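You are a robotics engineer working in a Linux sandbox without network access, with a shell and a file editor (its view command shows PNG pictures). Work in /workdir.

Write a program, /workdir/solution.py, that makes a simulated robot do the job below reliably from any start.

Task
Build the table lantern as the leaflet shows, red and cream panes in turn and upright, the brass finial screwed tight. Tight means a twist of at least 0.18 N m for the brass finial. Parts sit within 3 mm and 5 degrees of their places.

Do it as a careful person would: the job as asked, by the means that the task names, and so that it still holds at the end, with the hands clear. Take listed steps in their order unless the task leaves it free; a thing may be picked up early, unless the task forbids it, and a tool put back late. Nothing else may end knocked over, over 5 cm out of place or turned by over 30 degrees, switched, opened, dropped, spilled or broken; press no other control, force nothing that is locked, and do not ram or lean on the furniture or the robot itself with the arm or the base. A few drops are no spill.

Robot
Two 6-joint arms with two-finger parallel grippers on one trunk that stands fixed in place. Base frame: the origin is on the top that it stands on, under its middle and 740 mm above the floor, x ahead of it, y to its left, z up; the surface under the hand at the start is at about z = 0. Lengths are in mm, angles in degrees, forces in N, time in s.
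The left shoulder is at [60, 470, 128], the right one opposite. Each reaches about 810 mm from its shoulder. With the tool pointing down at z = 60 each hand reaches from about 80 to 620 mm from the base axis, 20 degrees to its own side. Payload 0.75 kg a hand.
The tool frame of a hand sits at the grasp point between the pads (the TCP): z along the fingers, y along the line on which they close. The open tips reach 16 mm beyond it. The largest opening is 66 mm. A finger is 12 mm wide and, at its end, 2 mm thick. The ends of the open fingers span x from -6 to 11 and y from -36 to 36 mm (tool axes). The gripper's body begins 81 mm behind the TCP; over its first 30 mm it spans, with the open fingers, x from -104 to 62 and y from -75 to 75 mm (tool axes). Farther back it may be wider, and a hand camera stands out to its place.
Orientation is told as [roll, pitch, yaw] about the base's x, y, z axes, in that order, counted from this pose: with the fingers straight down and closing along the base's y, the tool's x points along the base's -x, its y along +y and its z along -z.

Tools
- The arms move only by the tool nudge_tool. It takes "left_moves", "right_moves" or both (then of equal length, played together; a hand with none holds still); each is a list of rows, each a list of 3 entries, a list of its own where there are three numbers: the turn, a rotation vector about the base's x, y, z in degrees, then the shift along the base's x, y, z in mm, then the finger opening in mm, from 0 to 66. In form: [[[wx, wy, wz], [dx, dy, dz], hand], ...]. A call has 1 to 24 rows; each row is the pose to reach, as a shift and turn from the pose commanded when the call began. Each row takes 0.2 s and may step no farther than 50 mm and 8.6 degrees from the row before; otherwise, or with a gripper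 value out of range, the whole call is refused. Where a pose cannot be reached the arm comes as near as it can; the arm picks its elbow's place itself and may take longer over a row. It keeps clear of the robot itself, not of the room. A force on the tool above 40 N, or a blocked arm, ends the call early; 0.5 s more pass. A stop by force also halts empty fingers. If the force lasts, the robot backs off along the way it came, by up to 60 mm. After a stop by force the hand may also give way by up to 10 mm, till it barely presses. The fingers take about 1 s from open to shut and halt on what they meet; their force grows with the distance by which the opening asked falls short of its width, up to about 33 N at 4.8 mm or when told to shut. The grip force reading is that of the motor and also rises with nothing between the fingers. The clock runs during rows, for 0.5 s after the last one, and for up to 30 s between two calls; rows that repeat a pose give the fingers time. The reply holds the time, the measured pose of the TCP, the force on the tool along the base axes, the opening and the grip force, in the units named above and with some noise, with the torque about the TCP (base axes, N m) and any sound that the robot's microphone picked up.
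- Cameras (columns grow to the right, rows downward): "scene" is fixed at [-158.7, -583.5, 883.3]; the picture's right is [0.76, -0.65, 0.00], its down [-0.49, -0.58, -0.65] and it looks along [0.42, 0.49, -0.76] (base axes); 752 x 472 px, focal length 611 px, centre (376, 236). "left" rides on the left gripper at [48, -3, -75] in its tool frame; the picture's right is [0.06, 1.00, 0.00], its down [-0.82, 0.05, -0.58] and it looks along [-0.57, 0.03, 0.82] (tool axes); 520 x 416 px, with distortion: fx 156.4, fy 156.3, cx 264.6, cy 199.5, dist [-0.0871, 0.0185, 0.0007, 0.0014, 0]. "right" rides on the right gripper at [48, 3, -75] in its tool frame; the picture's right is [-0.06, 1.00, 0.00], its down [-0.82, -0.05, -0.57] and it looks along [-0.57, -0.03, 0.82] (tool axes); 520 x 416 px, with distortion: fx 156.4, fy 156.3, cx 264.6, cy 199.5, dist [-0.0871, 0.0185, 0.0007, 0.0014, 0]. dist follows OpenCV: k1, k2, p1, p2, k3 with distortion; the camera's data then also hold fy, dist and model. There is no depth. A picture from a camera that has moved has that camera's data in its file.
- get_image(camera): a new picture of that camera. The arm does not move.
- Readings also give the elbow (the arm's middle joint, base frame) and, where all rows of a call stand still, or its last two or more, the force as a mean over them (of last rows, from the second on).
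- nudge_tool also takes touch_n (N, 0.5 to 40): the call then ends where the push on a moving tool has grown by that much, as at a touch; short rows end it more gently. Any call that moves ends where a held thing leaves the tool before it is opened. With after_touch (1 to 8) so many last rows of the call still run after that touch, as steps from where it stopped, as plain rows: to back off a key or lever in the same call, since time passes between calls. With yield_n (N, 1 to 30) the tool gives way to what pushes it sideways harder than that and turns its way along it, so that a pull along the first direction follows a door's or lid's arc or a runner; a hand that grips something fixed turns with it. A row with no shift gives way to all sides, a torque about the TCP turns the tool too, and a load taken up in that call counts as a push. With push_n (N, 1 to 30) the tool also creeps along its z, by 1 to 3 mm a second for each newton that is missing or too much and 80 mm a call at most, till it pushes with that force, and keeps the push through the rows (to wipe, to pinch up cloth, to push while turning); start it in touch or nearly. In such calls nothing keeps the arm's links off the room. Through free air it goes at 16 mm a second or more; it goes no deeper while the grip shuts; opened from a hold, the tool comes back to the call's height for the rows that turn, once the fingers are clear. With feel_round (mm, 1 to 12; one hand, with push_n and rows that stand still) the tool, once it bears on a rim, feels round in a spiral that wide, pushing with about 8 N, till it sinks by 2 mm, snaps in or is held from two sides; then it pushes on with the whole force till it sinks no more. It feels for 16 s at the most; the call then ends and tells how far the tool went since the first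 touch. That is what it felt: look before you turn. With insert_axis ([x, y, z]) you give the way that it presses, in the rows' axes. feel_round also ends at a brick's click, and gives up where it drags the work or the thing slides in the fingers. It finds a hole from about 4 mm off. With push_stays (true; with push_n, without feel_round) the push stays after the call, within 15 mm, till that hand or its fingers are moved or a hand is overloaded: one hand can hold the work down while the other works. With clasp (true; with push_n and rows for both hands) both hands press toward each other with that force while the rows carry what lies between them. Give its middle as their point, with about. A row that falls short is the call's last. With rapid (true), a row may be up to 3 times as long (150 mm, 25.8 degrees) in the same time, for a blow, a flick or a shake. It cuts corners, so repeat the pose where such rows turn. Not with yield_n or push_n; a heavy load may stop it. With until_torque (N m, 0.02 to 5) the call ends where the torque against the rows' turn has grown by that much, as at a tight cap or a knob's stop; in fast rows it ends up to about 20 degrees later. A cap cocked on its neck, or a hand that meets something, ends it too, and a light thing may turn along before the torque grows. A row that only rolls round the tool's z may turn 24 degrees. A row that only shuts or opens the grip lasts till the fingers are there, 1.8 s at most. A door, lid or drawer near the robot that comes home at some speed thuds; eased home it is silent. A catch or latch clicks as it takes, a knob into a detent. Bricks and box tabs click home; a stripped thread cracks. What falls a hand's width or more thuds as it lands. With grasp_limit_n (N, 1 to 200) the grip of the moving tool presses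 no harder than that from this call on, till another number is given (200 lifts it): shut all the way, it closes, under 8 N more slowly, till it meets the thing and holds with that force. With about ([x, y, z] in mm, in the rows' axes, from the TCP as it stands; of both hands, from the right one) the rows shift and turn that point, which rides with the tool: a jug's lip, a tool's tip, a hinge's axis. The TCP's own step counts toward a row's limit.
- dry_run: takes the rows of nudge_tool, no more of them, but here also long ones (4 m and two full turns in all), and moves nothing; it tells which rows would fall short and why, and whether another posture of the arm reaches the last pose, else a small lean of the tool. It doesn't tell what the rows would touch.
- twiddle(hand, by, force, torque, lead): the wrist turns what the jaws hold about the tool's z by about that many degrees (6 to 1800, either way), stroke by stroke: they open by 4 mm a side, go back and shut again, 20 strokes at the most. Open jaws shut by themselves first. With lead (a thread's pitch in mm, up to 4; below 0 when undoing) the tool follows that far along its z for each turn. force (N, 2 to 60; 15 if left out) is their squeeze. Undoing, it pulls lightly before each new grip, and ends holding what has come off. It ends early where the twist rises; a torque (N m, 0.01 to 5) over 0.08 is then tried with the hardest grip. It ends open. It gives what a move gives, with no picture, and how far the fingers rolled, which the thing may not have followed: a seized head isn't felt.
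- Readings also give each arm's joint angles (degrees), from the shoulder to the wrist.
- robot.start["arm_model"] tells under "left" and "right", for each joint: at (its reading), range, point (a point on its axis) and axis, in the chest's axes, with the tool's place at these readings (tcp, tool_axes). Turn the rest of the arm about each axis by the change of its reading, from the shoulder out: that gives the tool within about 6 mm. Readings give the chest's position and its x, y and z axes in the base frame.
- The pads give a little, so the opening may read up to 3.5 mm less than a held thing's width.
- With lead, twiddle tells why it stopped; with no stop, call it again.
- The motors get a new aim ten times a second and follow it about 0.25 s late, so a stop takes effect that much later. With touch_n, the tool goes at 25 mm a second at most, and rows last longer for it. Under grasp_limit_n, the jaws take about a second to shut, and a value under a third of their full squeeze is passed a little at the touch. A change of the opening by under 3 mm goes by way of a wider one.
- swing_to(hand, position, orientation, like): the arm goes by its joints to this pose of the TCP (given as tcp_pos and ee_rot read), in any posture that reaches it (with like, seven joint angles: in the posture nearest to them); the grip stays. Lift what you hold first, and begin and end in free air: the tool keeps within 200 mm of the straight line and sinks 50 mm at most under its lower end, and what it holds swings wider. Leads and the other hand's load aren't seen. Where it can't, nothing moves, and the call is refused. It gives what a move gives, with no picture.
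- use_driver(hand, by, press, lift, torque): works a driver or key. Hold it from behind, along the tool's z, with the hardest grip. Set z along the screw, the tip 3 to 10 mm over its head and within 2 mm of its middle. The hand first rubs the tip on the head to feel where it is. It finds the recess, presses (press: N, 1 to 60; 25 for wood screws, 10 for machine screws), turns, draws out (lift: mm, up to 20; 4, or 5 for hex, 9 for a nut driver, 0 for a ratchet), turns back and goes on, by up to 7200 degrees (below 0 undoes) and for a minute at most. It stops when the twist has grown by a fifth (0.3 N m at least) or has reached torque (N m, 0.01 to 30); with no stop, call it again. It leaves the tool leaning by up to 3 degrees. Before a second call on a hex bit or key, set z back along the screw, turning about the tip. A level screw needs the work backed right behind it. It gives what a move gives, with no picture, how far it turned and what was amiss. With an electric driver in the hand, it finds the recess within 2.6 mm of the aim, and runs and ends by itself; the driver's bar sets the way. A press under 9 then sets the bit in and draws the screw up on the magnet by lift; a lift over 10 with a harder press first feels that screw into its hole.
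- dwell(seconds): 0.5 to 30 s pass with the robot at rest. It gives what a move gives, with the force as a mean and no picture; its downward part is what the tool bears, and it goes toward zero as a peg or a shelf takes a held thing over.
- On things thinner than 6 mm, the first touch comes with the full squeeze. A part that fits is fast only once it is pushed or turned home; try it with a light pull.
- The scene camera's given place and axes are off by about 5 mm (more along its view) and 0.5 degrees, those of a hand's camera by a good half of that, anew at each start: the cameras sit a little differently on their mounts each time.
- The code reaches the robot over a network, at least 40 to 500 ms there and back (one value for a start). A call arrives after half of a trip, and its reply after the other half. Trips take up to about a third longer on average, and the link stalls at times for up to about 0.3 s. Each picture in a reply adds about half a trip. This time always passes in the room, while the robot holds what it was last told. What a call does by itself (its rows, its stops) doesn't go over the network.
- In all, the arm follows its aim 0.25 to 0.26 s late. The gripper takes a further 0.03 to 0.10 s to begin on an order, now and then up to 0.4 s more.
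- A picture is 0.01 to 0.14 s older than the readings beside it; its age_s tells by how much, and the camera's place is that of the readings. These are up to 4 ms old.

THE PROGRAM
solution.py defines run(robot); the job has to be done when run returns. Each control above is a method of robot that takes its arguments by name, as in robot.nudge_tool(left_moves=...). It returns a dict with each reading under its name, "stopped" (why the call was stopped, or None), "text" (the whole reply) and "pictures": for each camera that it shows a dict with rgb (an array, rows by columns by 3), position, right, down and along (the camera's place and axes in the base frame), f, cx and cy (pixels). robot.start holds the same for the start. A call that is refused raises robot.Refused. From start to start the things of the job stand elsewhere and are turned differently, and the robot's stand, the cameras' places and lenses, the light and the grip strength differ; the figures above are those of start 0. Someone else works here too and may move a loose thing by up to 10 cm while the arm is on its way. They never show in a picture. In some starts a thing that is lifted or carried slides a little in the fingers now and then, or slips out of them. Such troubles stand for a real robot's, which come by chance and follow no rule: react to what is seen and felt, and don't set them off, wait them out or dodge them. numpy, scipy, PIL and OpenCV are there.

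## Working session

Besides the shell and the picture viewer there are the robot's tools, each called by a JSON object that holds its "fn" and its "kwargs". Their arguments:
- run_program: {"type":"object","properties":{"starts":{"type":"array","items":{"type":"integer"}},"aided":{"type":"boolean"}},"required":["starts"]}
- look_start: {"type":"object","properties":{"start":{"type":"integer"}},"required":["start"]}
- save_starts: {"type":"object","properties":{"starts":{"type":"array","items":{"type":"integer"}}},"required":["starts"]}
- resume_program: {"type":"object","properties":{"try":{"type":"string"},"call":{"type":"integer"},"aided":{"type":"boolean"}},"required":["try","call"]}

Start 0 reads:
time_s: 0.0
left_tcp_pos: [325.5, 139.8, 216.3]
left_ee_rot: [0.6, 0.4, -0.1]
left_ft_force: [0.4, -0.2, 1.0]
left_ft_torque: [-0.01, 0.02, -0.02]
left_width: 66.0
left_grasp_force: 0.0
left_joint angles: [51.2, 13.2, 0.0, 75.0, -0.1, 92.5, 51.1]
left_elbow: [138.9, 371.0, 407.0]
right_tcp_pos: [395.5, -469.8, 212.0]
right_ee_rot: [-0.2, 0.6, 0.3]
right_ft_force: [0.7, 0.1, -0.1]
right_ft_torque: [0.01, -0.01, 0.0]
right_width: 66.0
right_grasp_force: 0.0
right_joint angles: [0.1, -4.0, 0.0, 97.8, -0.2, 86.9, -0.2]
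right_elbow: [98.0, -470.0, 431.0]
chest position: [0.1, -0.2, 127.9]
chest axes: [[1.0, 0.0, 0.0], [0.0, 1.0, 0.0], [0.0, 0.0, 1.0]]
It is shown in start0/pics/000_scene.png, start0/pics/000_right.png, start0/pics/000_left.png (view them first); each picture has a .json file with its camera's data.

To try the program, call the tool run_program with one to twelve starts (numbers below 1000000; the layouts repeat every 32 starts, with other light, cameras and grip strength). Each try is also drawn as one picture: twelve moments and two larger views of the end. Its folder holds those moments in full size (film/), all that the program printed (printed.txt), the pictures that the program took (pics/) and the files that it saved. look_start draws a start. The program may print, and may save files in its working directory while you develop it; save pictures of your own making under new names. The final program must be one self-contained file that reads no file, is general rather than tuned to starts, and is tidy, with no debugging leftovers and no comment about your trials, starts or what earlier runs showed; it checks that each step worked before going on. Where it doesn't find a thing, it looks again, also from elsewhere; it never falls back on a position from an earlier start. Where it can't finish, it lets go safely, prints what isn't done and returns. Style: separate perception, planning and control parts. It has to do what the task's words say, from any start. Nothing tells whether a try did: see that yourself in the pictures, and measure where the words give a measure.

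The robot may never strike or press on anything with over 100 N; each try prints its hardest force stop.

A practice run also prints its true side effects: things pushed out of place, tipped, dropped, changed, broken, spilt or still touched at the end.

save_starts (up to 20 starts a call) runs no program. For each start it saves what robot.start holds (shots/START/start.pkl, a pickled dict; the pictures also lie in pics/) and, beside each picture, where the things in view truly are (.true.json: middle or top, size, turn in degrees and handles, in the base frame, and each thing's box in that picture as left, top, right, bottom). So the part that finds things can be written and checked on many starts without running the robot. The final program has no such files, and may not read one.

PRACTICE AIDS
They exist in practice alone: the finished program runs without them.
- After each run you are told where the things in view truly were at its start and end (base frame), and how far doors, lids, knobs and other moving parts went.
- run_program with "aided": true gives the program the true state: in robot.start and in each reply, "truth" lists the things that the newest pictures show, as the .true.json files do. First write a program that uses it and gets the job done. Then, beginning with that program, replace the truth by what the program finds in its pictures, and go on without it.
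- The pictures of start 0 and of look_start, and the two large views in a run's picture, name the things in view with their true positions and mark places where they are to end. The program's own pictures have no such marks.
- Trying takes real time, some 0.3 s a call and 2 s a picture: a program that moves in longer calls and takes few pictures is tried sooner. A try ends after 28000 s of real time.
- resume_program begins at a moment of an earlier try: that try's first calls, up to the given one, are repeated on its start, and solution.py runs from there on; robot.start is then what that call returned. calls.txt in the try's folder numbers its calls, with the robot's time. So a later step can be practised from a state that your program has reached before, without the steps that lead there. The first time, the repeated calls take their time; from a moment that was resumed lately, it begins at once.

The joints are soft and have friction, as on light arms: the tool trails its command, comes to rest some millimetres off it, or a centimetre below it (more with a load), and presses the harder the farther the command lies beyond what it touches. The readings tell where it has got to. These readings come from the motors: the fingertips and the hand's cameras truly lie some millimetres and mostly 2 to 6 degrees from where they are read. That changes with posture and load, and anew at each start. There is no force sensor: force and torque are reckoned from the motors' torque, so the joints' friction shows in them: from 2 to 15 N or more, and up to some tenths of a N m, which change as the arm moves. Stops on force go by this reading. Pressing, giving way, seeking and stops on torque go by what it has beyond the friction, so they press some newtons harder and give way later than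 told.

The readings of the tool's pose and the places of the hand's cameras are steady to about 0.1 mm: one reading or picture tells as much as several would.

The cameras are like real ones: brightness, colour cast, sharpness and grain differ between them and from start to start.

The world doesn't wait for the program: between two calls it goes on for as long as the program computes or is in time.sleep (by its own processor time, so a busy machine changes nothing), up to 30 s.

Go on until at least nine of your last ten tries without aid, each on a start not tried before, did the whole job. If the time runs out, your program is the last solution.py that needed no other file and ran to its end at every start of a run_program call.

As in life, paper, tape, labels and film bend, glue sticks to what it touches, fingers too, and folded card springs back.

```bash
cd /workdir; ls -laR . | head -50; nproc; python3 --version; cat start0/pics/*.json
```

```text
.:
total 16
drwxr-xr-x  4 agent agent 4096 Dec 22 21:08 .
drwxr-xr-x 22 root  root  4096 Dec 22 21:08 ..
drwxr-xr-x  2 agent agent 4096 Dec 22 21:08 pics
drwxr-xr-x  3 agent agent 4096 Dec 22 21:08 start0

./pics:
total 8
drwxr-xr-x 2 agent agent 4096 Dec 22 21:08 .
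drwxr-xr-x 4 agent agent 4096 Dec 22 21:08 ..

./start0:
total 12
drwxr-xr-x 3 agent agent 4096 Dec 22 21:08 .
drwxr-xr-x 4 agent agent 4096 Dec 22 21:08 ..
drwxr-xr-x 2 agent agent 4096 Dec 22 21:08 pics

./start0/pics:
total 1068
drwxr-xr-x 2 agent agent   4096 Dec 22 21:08 .
drwxr-xr-x 3 agent agent   4096 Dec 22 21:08 ..
-rw-r--r-- 1 agent agent    270 Jan  1  1970 000_left.json
-rw-r--r-- 1 agent agent 255522 Jan  1  1970 000_left.png
-rw-r--r-- 1 agent agent    275 Jan  1  1970 000_right.json
-rw-r--r-- 1 agent agent 292304 Jan  1  1970 000_right.png
-rw-r--r-- 1 agent agent    196 Jan  1  1970 000_scene.json
-rw-r--r-- 1 agent agent 519044 Jan  1  1970 000_scene.png
2
Python 3.13.15
{"position": [278.7, 135.7, 292.5], "right": [-0.0576, 0.9983, 0.0092], "down": [0.821, 0.0421, 0.5694], "along": [0.568, 0.0403, -0.822], "f": 156.4, "cx": 264.6, "cy": 199.5, "fy": 156.3, "dist": [-0.0871, 0.0185, 0.0007, 0.0014, 0], "model": "radial", "age_s": 0.038}{"position": [349.5, -466.9, 286.9], "right": [0.0551, 0.9984, -0.005], "down": [0.8236, -0.0427, 0.5656], "along": [0.5645, -0.0354, -0.8247], "f": 156.4, "cx": 264.6, "cy": 199.5, "fy": 156.3, "dist": [-0.0871, 0.0185, 0.0007, 0.0014, 0], "model": "radial", "age_s": 0.036}{"position": [-158.7, -583.5, 883.3], "right": [0.7624, -0.6471, 0.0], "down": [-0.4945, -0.5826, -0.645], "along": [0.4174, 0.4918, -0.7641], "f": 610.8, "cx": 376.0, "cy": 236.0, "age_s": 0.053}
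```

View /workdir/start0/pics/000_scene.png

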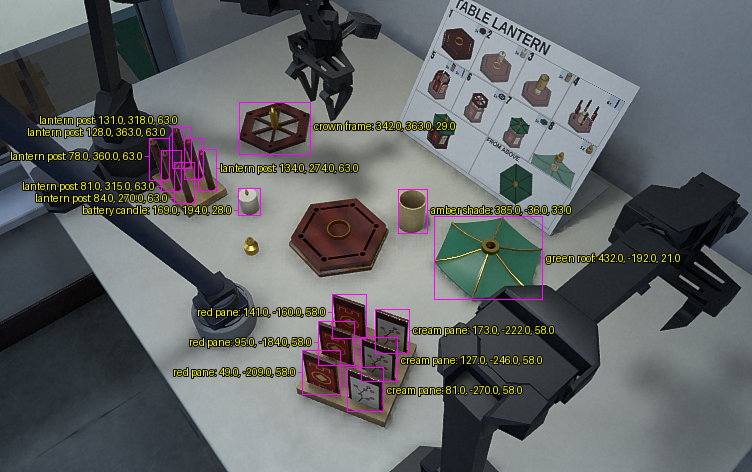

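View /workdir/start0/pics/000_right.png

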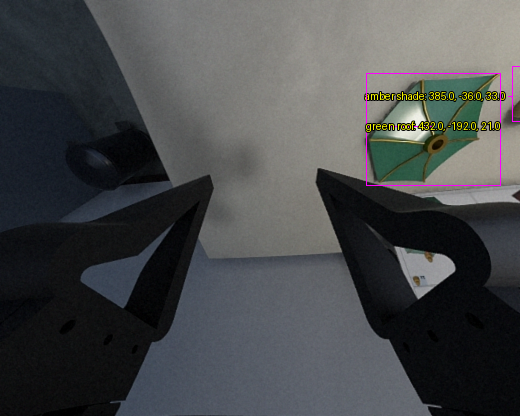

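View /workdir/start0/pics/000_left.png

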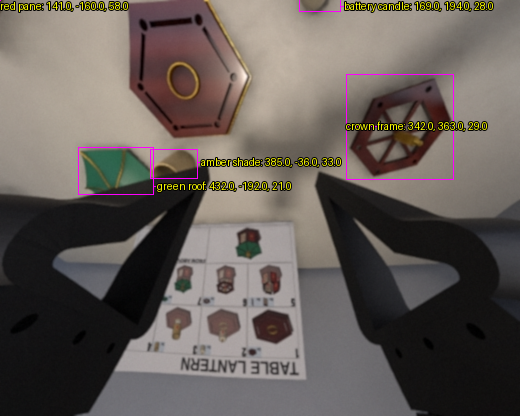

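{"fn": "save_starts", "kwargs": {"starts": [0,1,2,3,4,5,6,7,8,9,10,11,12,13,14,15,16,17,18,19]}}

```text
shots/0: start.pkl, pics/000_scene.true.json, pics/000_right.true.json, pics/000_left.true.json
shots/1: start.pkl, pics/000_scene.true.json, pics/000_right.true.json, pics/000_left.true.json
shots/2: start.pkl, pics/000_scene.true.json, pics/000_right.true.json, pics/000_left.true.json
shots/3: start.pkl, pics/000_scene.true.json, pics/000_right.true.json, pics/000_left.true.json
shots/4: start.pkl, pics/000_scene.true.json, pics/000_right.true.json, pics/000_left.true.json
shots/5: start.pkl, pics/000_scene.true.json, pics/000_right.true.json, pics/000_left.true.json
shots/6: start.pkl, pics/000_scene.true.json, pics/000_right.true.json, pics/000_left.true.json
shots/7: start.pkl, pics/000_scene.true.json, pics/000_right.true.json, pics/000_left.true.json
shots/8: start.pkl, pics/000_scene.true.json, pics/000_right.true.json, pics/000_left.true.json
shots/9: start.pkl, pics/000_scene.true.json, pics/000_right.true.json, pics/000_left.true.json
shots/10: start.pkl, pics/000_scene.true.json, pics/000_right.true.json, pics/000_left.true.json
shots/11: start.pkl, pics/000_scene.true.json, pics/000_right.true.json, pics/000_left.true.json
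shots/12: start.pkl, pics/000_scene.true.json, pics/000_right.true.json, pics/000_left.true.json
shots/13: start.pkl, pics/000_scene.true.json, pics/000_right.true.json, pics/000_left.true.json
shots/14: start.pkl, pics/000_scene.true.json, pics/000_right.true.json, pics/000_left.true.json
shots/15: start.pkl, pics/000_scene.true.json, pics/000_right.true.json, pics/000_left.true.json
shots/16: start.pkl, pics/000_scene.true.json, pics/000_right.true.json, pics/000_left.true.json
shots/17: start.pkl, pics/000_scene.true.json, pics/000_right.true.json, pics/000_left.true.json
shots/18: start.pkl, pics/000_scene.true.json, pics/000_right.true.json, pics/000_left.true.json
shots/19: start.pkl, pics/000_scene.true.json, pics/000_right.true.json, pics/000_left.true.json
```

{"fn": "save_starts", "kwargs": {"starts": [20,21,22,23,24,25,26,27,28,29,30,31,32,33,34,35,36,37,38,39]}}

```text
shots/20: start.pkl, pics/000_scene.true.json, pics/000_right.true.json, pics/000_left.true.json
shots/21: start.pkl, pics/000_scene.true.json, pics/000_right.true.json, pics/000_left.true.json
shots/22: start.pkl, pics/000_scene.true.json, pics/000_right.true.json, pics/000_left.true.json
shots/23: start.pkl, pics/000_scene.true.json, pics/000_right.true.json, pics/000_left.true.json
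shots/24: start.pkl, pics/000_scene.true.json, pics/000_right.true.json, pics/000_left.true.json
shots/25: start.pkl, pics/000_scene.true.json, pics/000_right.true.json, pics/000_left.true.json
shots/26: start.pkl, pics/000_scene.true.json, pics/000_right.true.json, pics/000_left.true.json
shots/27: start.pkl, pics/000_scene.true.json, pics/000_right.true.json, pics/000_left.true.json
shots/28: start.pkl, pics/000_scene.true.json, pics/000_right.true.json, pics/000_left.true.json
shots/29: start.pkl, pics/000_scene.true.json, pics/000_right.true.json, pics/000_left.true.json
shots/30: start.pkl, pics/000_scene.true.json, pics/000_right.true.json, pics/000_left.true.json
shots/31: start.pkl, pics/000_scene.true.json, pics/000_right.true.json, pics/000_left.true.json
shots/32: start.pkl, pics/000_scene.true.json, pics/000_right.true.json, pics/000_left.true.json
shots/33: start.pkl, pics/000_scene.true.json, pics/000_right.true.json, pics/000_left.true.json
shots/34: start.pkl, pics/000_scene.true.json, pics/000_right.true.json, pics/000_left.true.json
shots/35: start.pkl, pics/000_scene.true.json, pics/000_right.true.json, pics/000_left.true.json
shots/36: start.pkl, pics/000_scene.true.json, pics/000_right.true.json, pics/000_left.true.json
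shots/37: start.pkl, pics/000_scene.true.json, pics/000_right.true.json, pics/000_left.true.json
shots/38: start.pkl, pics/000_scene.true.json, pics/000_right.true.json, pics/000_left.true.json
shots/39: start.pkl, pics/000_scene.true.json, pics/000_right.true.json, pics/000_left.true.json
```

{"fn": "look_start", "kwargs": {"start": 1}}

```text
time_s: 0.0
left_tcp_pos: [302.1, 185.3, 247.3]
left_ee_rot: [0.4, 0.4, -0.1]
left_ft_force: [0.2, 0.7, 0.6]
left_ft_torque: [0.0, 0.01, 0.0]
left_width: 65.9
left_grasp_force: 0.0
left_joint angles: [49.6, 3.3, 0.0, 82.4, 0.0, 95.0, 49.5]
left_elbow: [109.9, 411.8, 423.9]
right_tcp_pos: [336.7, -109.4, 215.6]
right_ee_rot: [-0.6, 0.5, 0.0]
right_ft_force: [-0.1, 0.3, 0.0]
right_ft_torque: [-0.03, -0.03, 0.0]
right_width: 65.9
right_grasp_force: 0.0
right_joint angles: [52.5, 20.0, 0.0, 65.1, 0.0, 95.7, 52.4]
right_elbow: [155.9, -343.9, 389.9]
chest position: [-0.0, -0.1, 128.0]
chest axes: [[1.0, 0.0, 0.0], [0.0, 1.0, 0.0], [0.0, 0.0, 1.0]]
pictures: runs/003_start1/pics/000_scene.png, runs/003_start1/pics/000_right.png, runs/003_start1/pics/000_left.png
```

```bash
cd /workdir; ls shots/0 shots/0/pics; cat shots/0/pics/000_scene.true.json; python3 -c "
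import pickle
d=pickle.load(open('shots/0/start.pkl','rb'))
for k,v in d.items():
    if k!='pictures': print(k,':',v)
print({k:{a:(b if a!='rgb' else b.shape) for a,b in v.items()} for k,v in d['pictures'].items()})
"; pip list 2>/dev/null; free -g; which gcc g++
```

```text
shots/0:
pics
start.pkl

shots/0/pics:
000_left.json
000_left.png
000_left.true.json
000_right.json
000_right.png
000_right.true.json
000_scene.json
000_scene.png
000_scene.true.json
{"time_s": 0.0, "things": [{"name": "battery candle", "centre": [169.0, 194.0, 28.0], "size": [36.0, 36.0, 56.0], "yaw": 91.0, "tilt": 0, "foot_top_z": [0.0, 56.0], "box": [238, 188, 260, 215]}, {"name": "amber shade", "centre": [385.0, -36.0, 33.0], "size": [52.0, 52.0, 66.0], "yaw": 94.0, "tilt": 0, "foot_top_z": [0.0, 66.0], "box": [398, 189, 427, 233]}, {"name": "lantern post", "centre": [78.0, 360.0, 63.0], "size": [15.0, 15.0, 114.0], "yaw": 94.0, "tilt": 0, "foot_top_z": [6.0, 120.0], "box": [149, 138, 169, 180]}, {"name": "red pane", "centre": [49.0, -209.0, 58.0], "size": [53.0, 5.0, 104.0], "yaw": -62.0, "tilt": 0, "foot_top_z": [6.0, 110.0], "box": [302, 350, 340, 394]}, {"name": "lantern post", "centre": [81.0, 315.0, 63.0], "size": [15.0, 15.0, 114.0], "yaw": 94.0, "tilt": 0, "foot_top_z": [6.0, 120.0], "box": [161, 150, 181, 191]}, {"name": "cream pane", "centre": [81.0, -270.0, 58.0], "size": [53.0, 5.0, 104.0], "yaw": -62.0, "tilt": 0, "foot_top_z": [6.0, 110.0], "box": [347, 367, 383, 411]}, {"name": "lantern post", "centre": [84.0, 270.0, 63.0], "size": [15.0, 15.0, 114.0], "yaw": 94.0, "tilt": 0, "foot_top_z": [6.0, 120.0], "box": [174, 162, 194, 203]}, {"name": "red pane", "centre": [95.0, -184.0, 58.0], "size": [53.0, 5.0, 104.0], "yaw": -62.0, "tilt": 0, "foot_top_z": [6.0, 110.0], "box": [318, 321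, 354, 365]}, {"name": "lantern post", "centre": [128.0, 363.0, 63.0], "size": [15.0, 15.0, 114.0], "yaw": 94.0, "tilt": 0, "foot_top_z": [6.0, 120.0], "box": [172, 127, 191, 168]}, {"name": "cream pane", "centre": [127.0, -246.0, 58.0], "size": [53.0, 5.0, 104.0], "yaw": -62.0, "tilt": 0, "foot_top_z": [6.0, 110.0], "box": [361, 337, 397, 381]}, {"name": "lantern post", "centre": [131.0, 318.0, 63.0], "size": [15.0, 15.0, 114.0], "yaw": 94.0, "tilt": 0, "foot_top_z": [6.0, 120.0], "box": [184, 138, 203, 179]}, {"name": "red pane", "centre": [141.0, -160.0, 58.0], "size": [53.0, 5.0, 104.0], "yaw": -62.0, "tilt": 0, "foot_top_z": [6.0, 110.0], "box": [332, 294, 366, 338]}, {"name": "lantern post", "centre": [134.0, 274.0, 63.0], "size": [15.0, 15.0, 114.0], "yaw": 94.0, "tilt": 0, "foot_top_z": [6.0, 120.0], "box": [198, 149, 216, 191]}, {"name": "cream pane", "centre": [173.0, -222.0, 58.0], "size": [53.0, 5.0, 104.0], "yaw": -62.0, "tilt": 0, "foot_top_z": [6.0, 110.0], "box": [375, 309, 409, 353]}, {"name": "crown frame", "centre": [342.0, 363.0, 29.0], "size": [166.0, 144.0, 58.0], "yaw": -133.0, "tilt": 0, "foot_top_z": [0.0, 58.0], "box": [239, 102, 310, 154]}, {"name": "green roof", "centre": [432.0, -192.0, 21.0], "size": [198.0, 171.0, 42.0], "yaw": -92.0, "tilt": 0, "foot_top_z": [0.0, 43.0], "box": [434, 216, 542, 299]}]}stopped : None
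text : time_s: 0.0
left_tcp_pos: [325.5, 139.8, 216.3]
left_ee_rot: [0.6, 0.4, -0.1]
left_ft_force: [0.4, -0.2, 1.0]
left_ft_torque: [-0.01, 0.02, -0.02]
left_width: 66.0
left_grasp_force: 0.0
left_joint angles: [51.2, 13.2, 0.0, 75.0, -0.1, 92.5, 51.1]
left_elbow: [138.9, 371.0, 407.0]
right_tcp_pos: [395.5, -469.8, 212.0]
right_ee_rot: [-0.2, 0.6, 0.3]
right_ft_force: [0.7, 0.1, -0.1]
right_ft_torque: [0.01, -0.01, 0.0]
right_width: 66.0
right_grasp_force: 0.0
right_joint angles: [0.1, -4.0, 0.0, 97.8, -0.2, 86.9, -0.2]
right_elbow: [98.0, -470.0, 431.0]
chest position: [0.1, -0.2, 127.9]
chest axes: [[1.0, 0.0, 0.0], [0.0, 1.0, 0.0], [0.0, 0.0, 1.0]]
time_s : 0.0
left_tcp_pos : [325.5, 139.8, 216.3]
left_ee_rot : [0.6, 0.4, -0.1]
left_ft_force : [0.4, -0.2, 1.0]
left_ft_torque : [-0.01, 0.02, -0.02]
left_width : 66.0
left_grasp_force : 0.0
left_joint angles : [51.2, 13.2, 0.0, 75.0, -0.1, 92.5, 51.1]
left_elbow : [138.9, 371.0, 407.0]
right_tcp_pos : [395.5, -469.8, 212.0]
right_ee_rot : [-0.2, 0.6, 0.3]
right_ft_force : [0.7, 0.1, -0.1]
right_ft_torque : [0.01, -0.01, 0.0]
right_width : 66.0
right_grasp_force : 0.0
right_joint angles : [0.1, -4.0, 0.0, 97.8, -0.2, 86.9, -0.2]
right_elbow : [98.0, -470.0, 431.0]
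chest position : [0.1, -0.2, 127.9]
chest axes : [[1.0, 0.0, 0.0], [0.0, 1.0, 0.0], [0.0, 0.0, 1.0]]
arm_model : {'left': {'at': [51.21, 13.2, 0.0, 75.0, -0.05, 92.54, 51.09], 'range': [[-175.0, 175.0], [-104.0, 70.0], [0.0, 0.0], [2.0, 178.0], [-175.0, 175.0], [-105.0, 126.0], [-175.0, 175.0]], 'point': [[60.0, 470.0, -48.0], [60.0, 470.0, 0.0], [60.0, 470.0, 0.0], [139.2, 371.4, 278.5], [264.5, 215.6, 284.8], [327.1, 137.7, 287.9], [326.3, 138.8, 183.2]], 'axis': [[0.0, 0.0, -1.0], [0.7795, 0.6264, 0.0], [0.0, 0.0, 0.0], [0.7795, 0.6264, 0.0], [-0.6261, 0.7791, -0.0314], [0.7794, 0.6265, 0.0009], [0.0074, -0.0106, 0.9999]], 'slides': [False, False, False, False, False, False, False], 'tcp': [325.7, 139.8, 88.2], 'tool_axes': [[-1.0, 0.0013, 0.0066], [0.0014, 0.9999, 0.0106], [-0.0066, 0.0106, -0.9999]]}, 'right': {'at': [0.13, -4.0, 0.0, 97.78, -0.17, 86.88, -0.22], 'range': [[-175.0, 175.0], [-104.0, 70.0], [0.0, 0.0], [2.0, 178.0], [-175.0, 175.0], [-105.0, 126.0], [-175.0, 175.0]], 'point': [[60.0, -470.0, -48.0], [60.0, -470.0, 0.0], [60.0, -470.0, 0.0], [98.5, -469.9, 303.5], [298.1, -469.5, 290.3], [397.8, -469.3, 283.7], [396.6, -469.6, 179.0]], 'axis': [[0.0, 0.0, 1.0], [-0.0022, 1.0, 0.0], [0.0, 0.0, 0.0], [-0.0022, 1.0, 0.0], [0.9978, 0.0022, -0.0659], [-0.0024, 1.0, -0.0029], [-0.0115, -0.0029, -0.9999]], 'slides': [False, False, False, False, False, False, False], 'tcp': [395.6, -469.8, 84.0], 'tool_axes': [[-0.9999, -0.0054, 0.0108], [-0.0055, 1.0, -0.0029], [-0.0107, -0.0029, -0.9999]]}}
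{'scene': {'position': array([-158.7, -583.5,  883.3]), 'right': array([ 0.7624, -0.6471,  0.    ]), 'down': array([-0.4945, -0.5826, -0.645 ]), 'along': array([ 0.4174,  0.4918, -0.7641]), 'f': 610.8, 'cx': 376.0, 'cy': 236.0, 'age_s': 0.053, 'rgb': (472, 752, 3)}, 'right': {'position': array([ 349.5, -466.9,  286.9]), 'right': array([ 0.0551,  0.9984, -0.005 ]), 'down': array([ 0.8236, -0.0427,  0.5656]), 'along': array([ 0.5645, -0.0354, -0.8247]), 'f': 156.4, 'cx': 264.6, 'cy': 199.5, 'fy': 156.3, 'dist': array([-0.0871,  0.0185,  0.0007,  0.0014,  0.    ]), 'model': 'radial', 'age_s': 0.036, 'rgb': (416, 520, 3)}, 'left': {'position': array([278.7, 135.7, 292.5]), 'right': array([-0.0576,  0.9983,  0.0092]), 'down': array([0.821 , 0.0421, 0.5694]), 'along': array([ 0.568 ,  0.0403, -0.822 ]), 'f': 156.4, 'cx': 264.6, 'cy': 199.5, 'fy': 156.3, 'dist': array([-0.0871,  0.0185,  0.0007,  0.0014,  0.    ]), 'model': 'radial', 'age_s': 0.038, 'rgb': (416, 520, 3)}}
               total        used        free      shared  buff/cache   available
Mem:               3           0           3           0           0           3
Swap:              0           0           0which: no gcc in (/usr/local/sbin:/usr/local/bin:/usr/sbin:/usr/bin:/sbin:/bin)
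which: no g++ in (/usr/local/sbin:/usr/local/bin:/usr/sbin:/usr/bin:/sbin:/bin)
```

View /workdir/runs/003_start1/pics/000_scene.png

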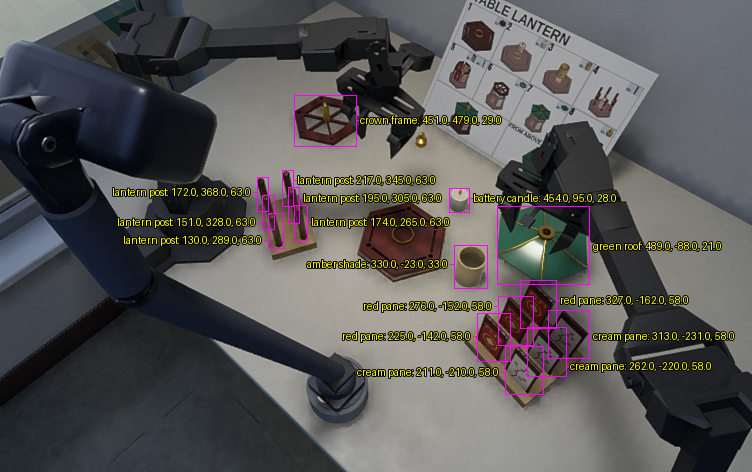

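```bash
cd /workdir; mkdir -p dev v; cat > dev/mont.py <<'E'
import sys,cv2,numpy as np
def mont(ims,cols,out,scale=1):
    ims=[cv2.imread(i) if isinstance(i,str) else i for i in ims]
    if scale!=1: ims=[cv2.resize(i,None,fx=scale,fy=scale,interpolation=cv2.INTER_CUBIC if scale>1 else cv2.INTER_AREA) for i in ims]
    h=max(i.shape[0] for i in ims); w=max(i.shape[1] for i in ims)
    rows=(len(ims)+cols-1)//cols
    M=np.zeros((rows*h,cols*w,3),np.uint8)
    for k,i in enumerate(ims): M[k//cols*h:k//cols*h+i.shape[0],k%cols*w:k%cols*w+i.shape[1]]=i
    cv2.imwrite(out,M)
if __name__=='__main__':
    mont(sys.argv[4:],int(sys.argv[2]),sys.argv[1],float(sys.argv[3]))
E
python3 dev/mont.py v/a.png 3 0.85 $(for i in 2 3 4 5 6 7 8 9 10; do echo shots/$i/pics/000_scene.png; done)
python3 - <<'E'
import json,glob,collections
names=collections.Counter()
for s in range(40):
    for c in ['scene','left','right']:
        d=json.load(open(f'shots/{s}/pics/000_{c}.true.json'))
        for t in d['things']:
            names[(t['name'],tuple(t.get('size',[])),tuple(sorted(t.keys())))]+=1
for k,v in sorted(names.items()): print(k,v)
import cv2
im=cv2.imread('shots/0/pics/000_scene.png')
cv2.imwrite('v/b.png',cv2.resize(im[0:240,390:650],None,fx=5,fy=5,interpolation=cv2.INTER_CUBIC))
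print(cv2.__version__)
import scipy,numpy;print(scipy.__version__,numpy.__version__)
E
python3 -c "help('modules')" 2>/dev/null | tail -80 | head -100
```

```text
('amber shade', (52.0, 52.0, 66.0), ('box', 'centre', 'foot_top_z', 'name', 'size', 'tilt', 'yaw')) 81
('amber shade', (52.0, 52.0, 66.0), ('centre', 'foot_top_z', 'name', 'size', 'tilt', 'yaw')) 39
('battery candle', (36.0, 36.0, 56.0), ('box', 'centre', 'foot_top_z', 'name', 'size', 'tilt', 'yaw')) 77
('battery candle', (36.0, 36.0, 56.0), ('centre', 'foot_top_z', 'name', 'size', 'tilt', 'yaw')) 43
('brass finial', (26.0, 26.0, 37.0), ('box', 'centre', 'foot_top_z', 'name', 'size', 'tilt', 'yaw')) 3
('cream pane', (53.0, 5.0, 104.0), ('box', 'centre', 'foot_top_z', 'name', 'size', 'tilt', 'yaw')) 247
('cream pane', (53.0, 5.0, 104.0), ('centre', 'foot_top_z', 'name', 'size', 'tilt', 'yaw')) 113
('crown frame', (166.0, 144.0, 58.0), ('box', 'centre', 'foot_top_z', 'name', 'size', 'tilt', 'yaw')) 107
('crown frame', (166.0, 144.0, 58.0), ('centre', 'foot_top_z', 'name', 'size', 'tilt', 'yaw')) 13
('green roof', (198.0, 171.0, 42.0), ('box', 'centre', 'foot_top_z', 'name', 'size', 'tilt', 'yaw')) 120
('lantern base', (188.0, 163.0, 32.0), ('box', 'centre', 'foot_top_z', 'name', 'size', 'tilt', 'yaw')) 3
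('lantern post', (15.0, 15.0, 114.0), ('box', 'centre', 'foot_top_z', 'name', 'size', 'tilt', 'yaw')) 451
('lantern post', (15.0, 15.0, 114.0), ('centre', 'foot_top_z', 'name', 'size', 'tilt', 'yaw')) 263
('red pane', (53.0, 5.0, 104.0), ('box', 'centre', 'foot_top_z', 'name', 'size', 'tilt', 'yaw')) 261
('red pane', (53.0, 5.0, 104.0), ('centre', 'foot_top_z', 'name', 'size', 'tilt', 'yaw')) 99
4.12.0
1.16.1 2.3.5
__future__          _string             fileinput           resource
__hello__           _strptime           fnmatch             rlcompleter
__phello__          _struct             fractions           robot_link
_abc                _suggestions        fsspec              runpy
_aix_support        _symtable           ftplib              sched
_android_support    _sysconfig          functools           scipy
_apple_support      _sysconfigdata__linux_x86_64-linux-gnu gc                  secrets
_ast                _testbuffer         genericpath         select
_asyncio            _testcapi           getopt              selectors
_bisect             _testclinic         getpass             shelve
_blake2             _testclinic_limited gettext             shlex
_bz2                _testexternalinspection glfw                shutil
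_codecs             _testimportmultiple glob                signal
_codecs_cn          _testinternalcapi   graphlib            site
_codecs_hk          _testlimitedcapi    grp                 smtplib
_codecs_iso2022     _testmultiphase     gzip                socket
_codecs_jp          _testsinglephase    hashlib             socketserver
_codecs_kr          _thread             heapq               sqlite3
_codecs_tw          _threading_local    hmac                sre_compile
_collections        _tokenize           html                sre_constants
_collections_abc    _tracemalloc        http                sre_parse
_colorize           _typing             idlelib             ssl
_compat_pickle      _uuid               imaplib             stat
_compression        _warnings           importlib           statistics
_contextvars        _weakref            importlib_resources string
_csv                _weakrefset         inspect             stringprep
_ctypes             _xxtestfuzz         io                  struct
_ctypes_test        _zoneinfo           ipaddress           subprocess
_curses             abc                 itertools           symtable
_curses_panel       absl                json                sys
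_datetime           antigravity         keyword             sysconfig
_dbm                argparse            linecache           syslog
_decimal            array               locale              tabnanny
_elementtree        ast                 logging             tarfile
_functools          asyncio             lzma                tempfile
_gdbm               atexit              mailbox             termios
_hashlib            base64              marshal             test
_heapq              bdb                 math                textwrap
_imp                binascii            mimetypes           this
_interpchannels     bisect              mmap                threading
_interpqueues       builtins            modulefinder        time
_interpreters       bz2                 mujoco              timeit
_io                 cProfile            multiprocessing     tkinter
_ios_support        calendar            netrc               token
_json               cmath               ntpath              tokenize
_locale             cmd                 nturl2path          tomllib
_lsprof             code                numbers             trace
_lzma               codecs              numpy               traceback
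_markupbase         codeop              opcode              tracemalloc
_md5                collections         operator            tty
_multibytecodec     colorsys            optparse            turtle
_multiprocessing    compileall          os                  turtledemo
_opcode             concurrent          pathlib             types
_opcode_metadata    configparser        pdb                 typing
_operator           contextlib          pickle              typing_extensions
_osx_support        contextvars         pickletools         unicodedata
_pickle             copy                pkgutil             unittest
_posixshmem         copyreg             platform            urllib
_posixsubprocess    csv                 plistlib            uuid
_py_abc             ctypes              poplib              venv
_pydatetime         curses              posix               warnings
_pydecimal          cv2                 posixpath           wave
_pyio               dataclasses         pprint              weakref
_pylong             datetime            profile             webbrowser
_pyrepl             dbm                 pstats              wsgiref
_queue              decimal             pty                 xml
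_random             difflib             pwd                 xmlrpc
_sha1               dis                 py_compile          xxlimited
_sha2               doctest             pyclbr              xxlimited_35
_sha3               email               pydoc               xxsubtype
_signal             encodings           pydoc_data          zipapp
_sitebuiltins       ensurepip           pyexpat             zipfile
_socket             enum                queue               zipimport
_sqlite3            errno               quopri              zipp
_sre                etils               random              zlib
_ssl                faulthandler        re                  zoneinfo

Enter any module name to get more help.  Or, type "modules spam" to search
for modules whose name or summary contain the string "spam".
```

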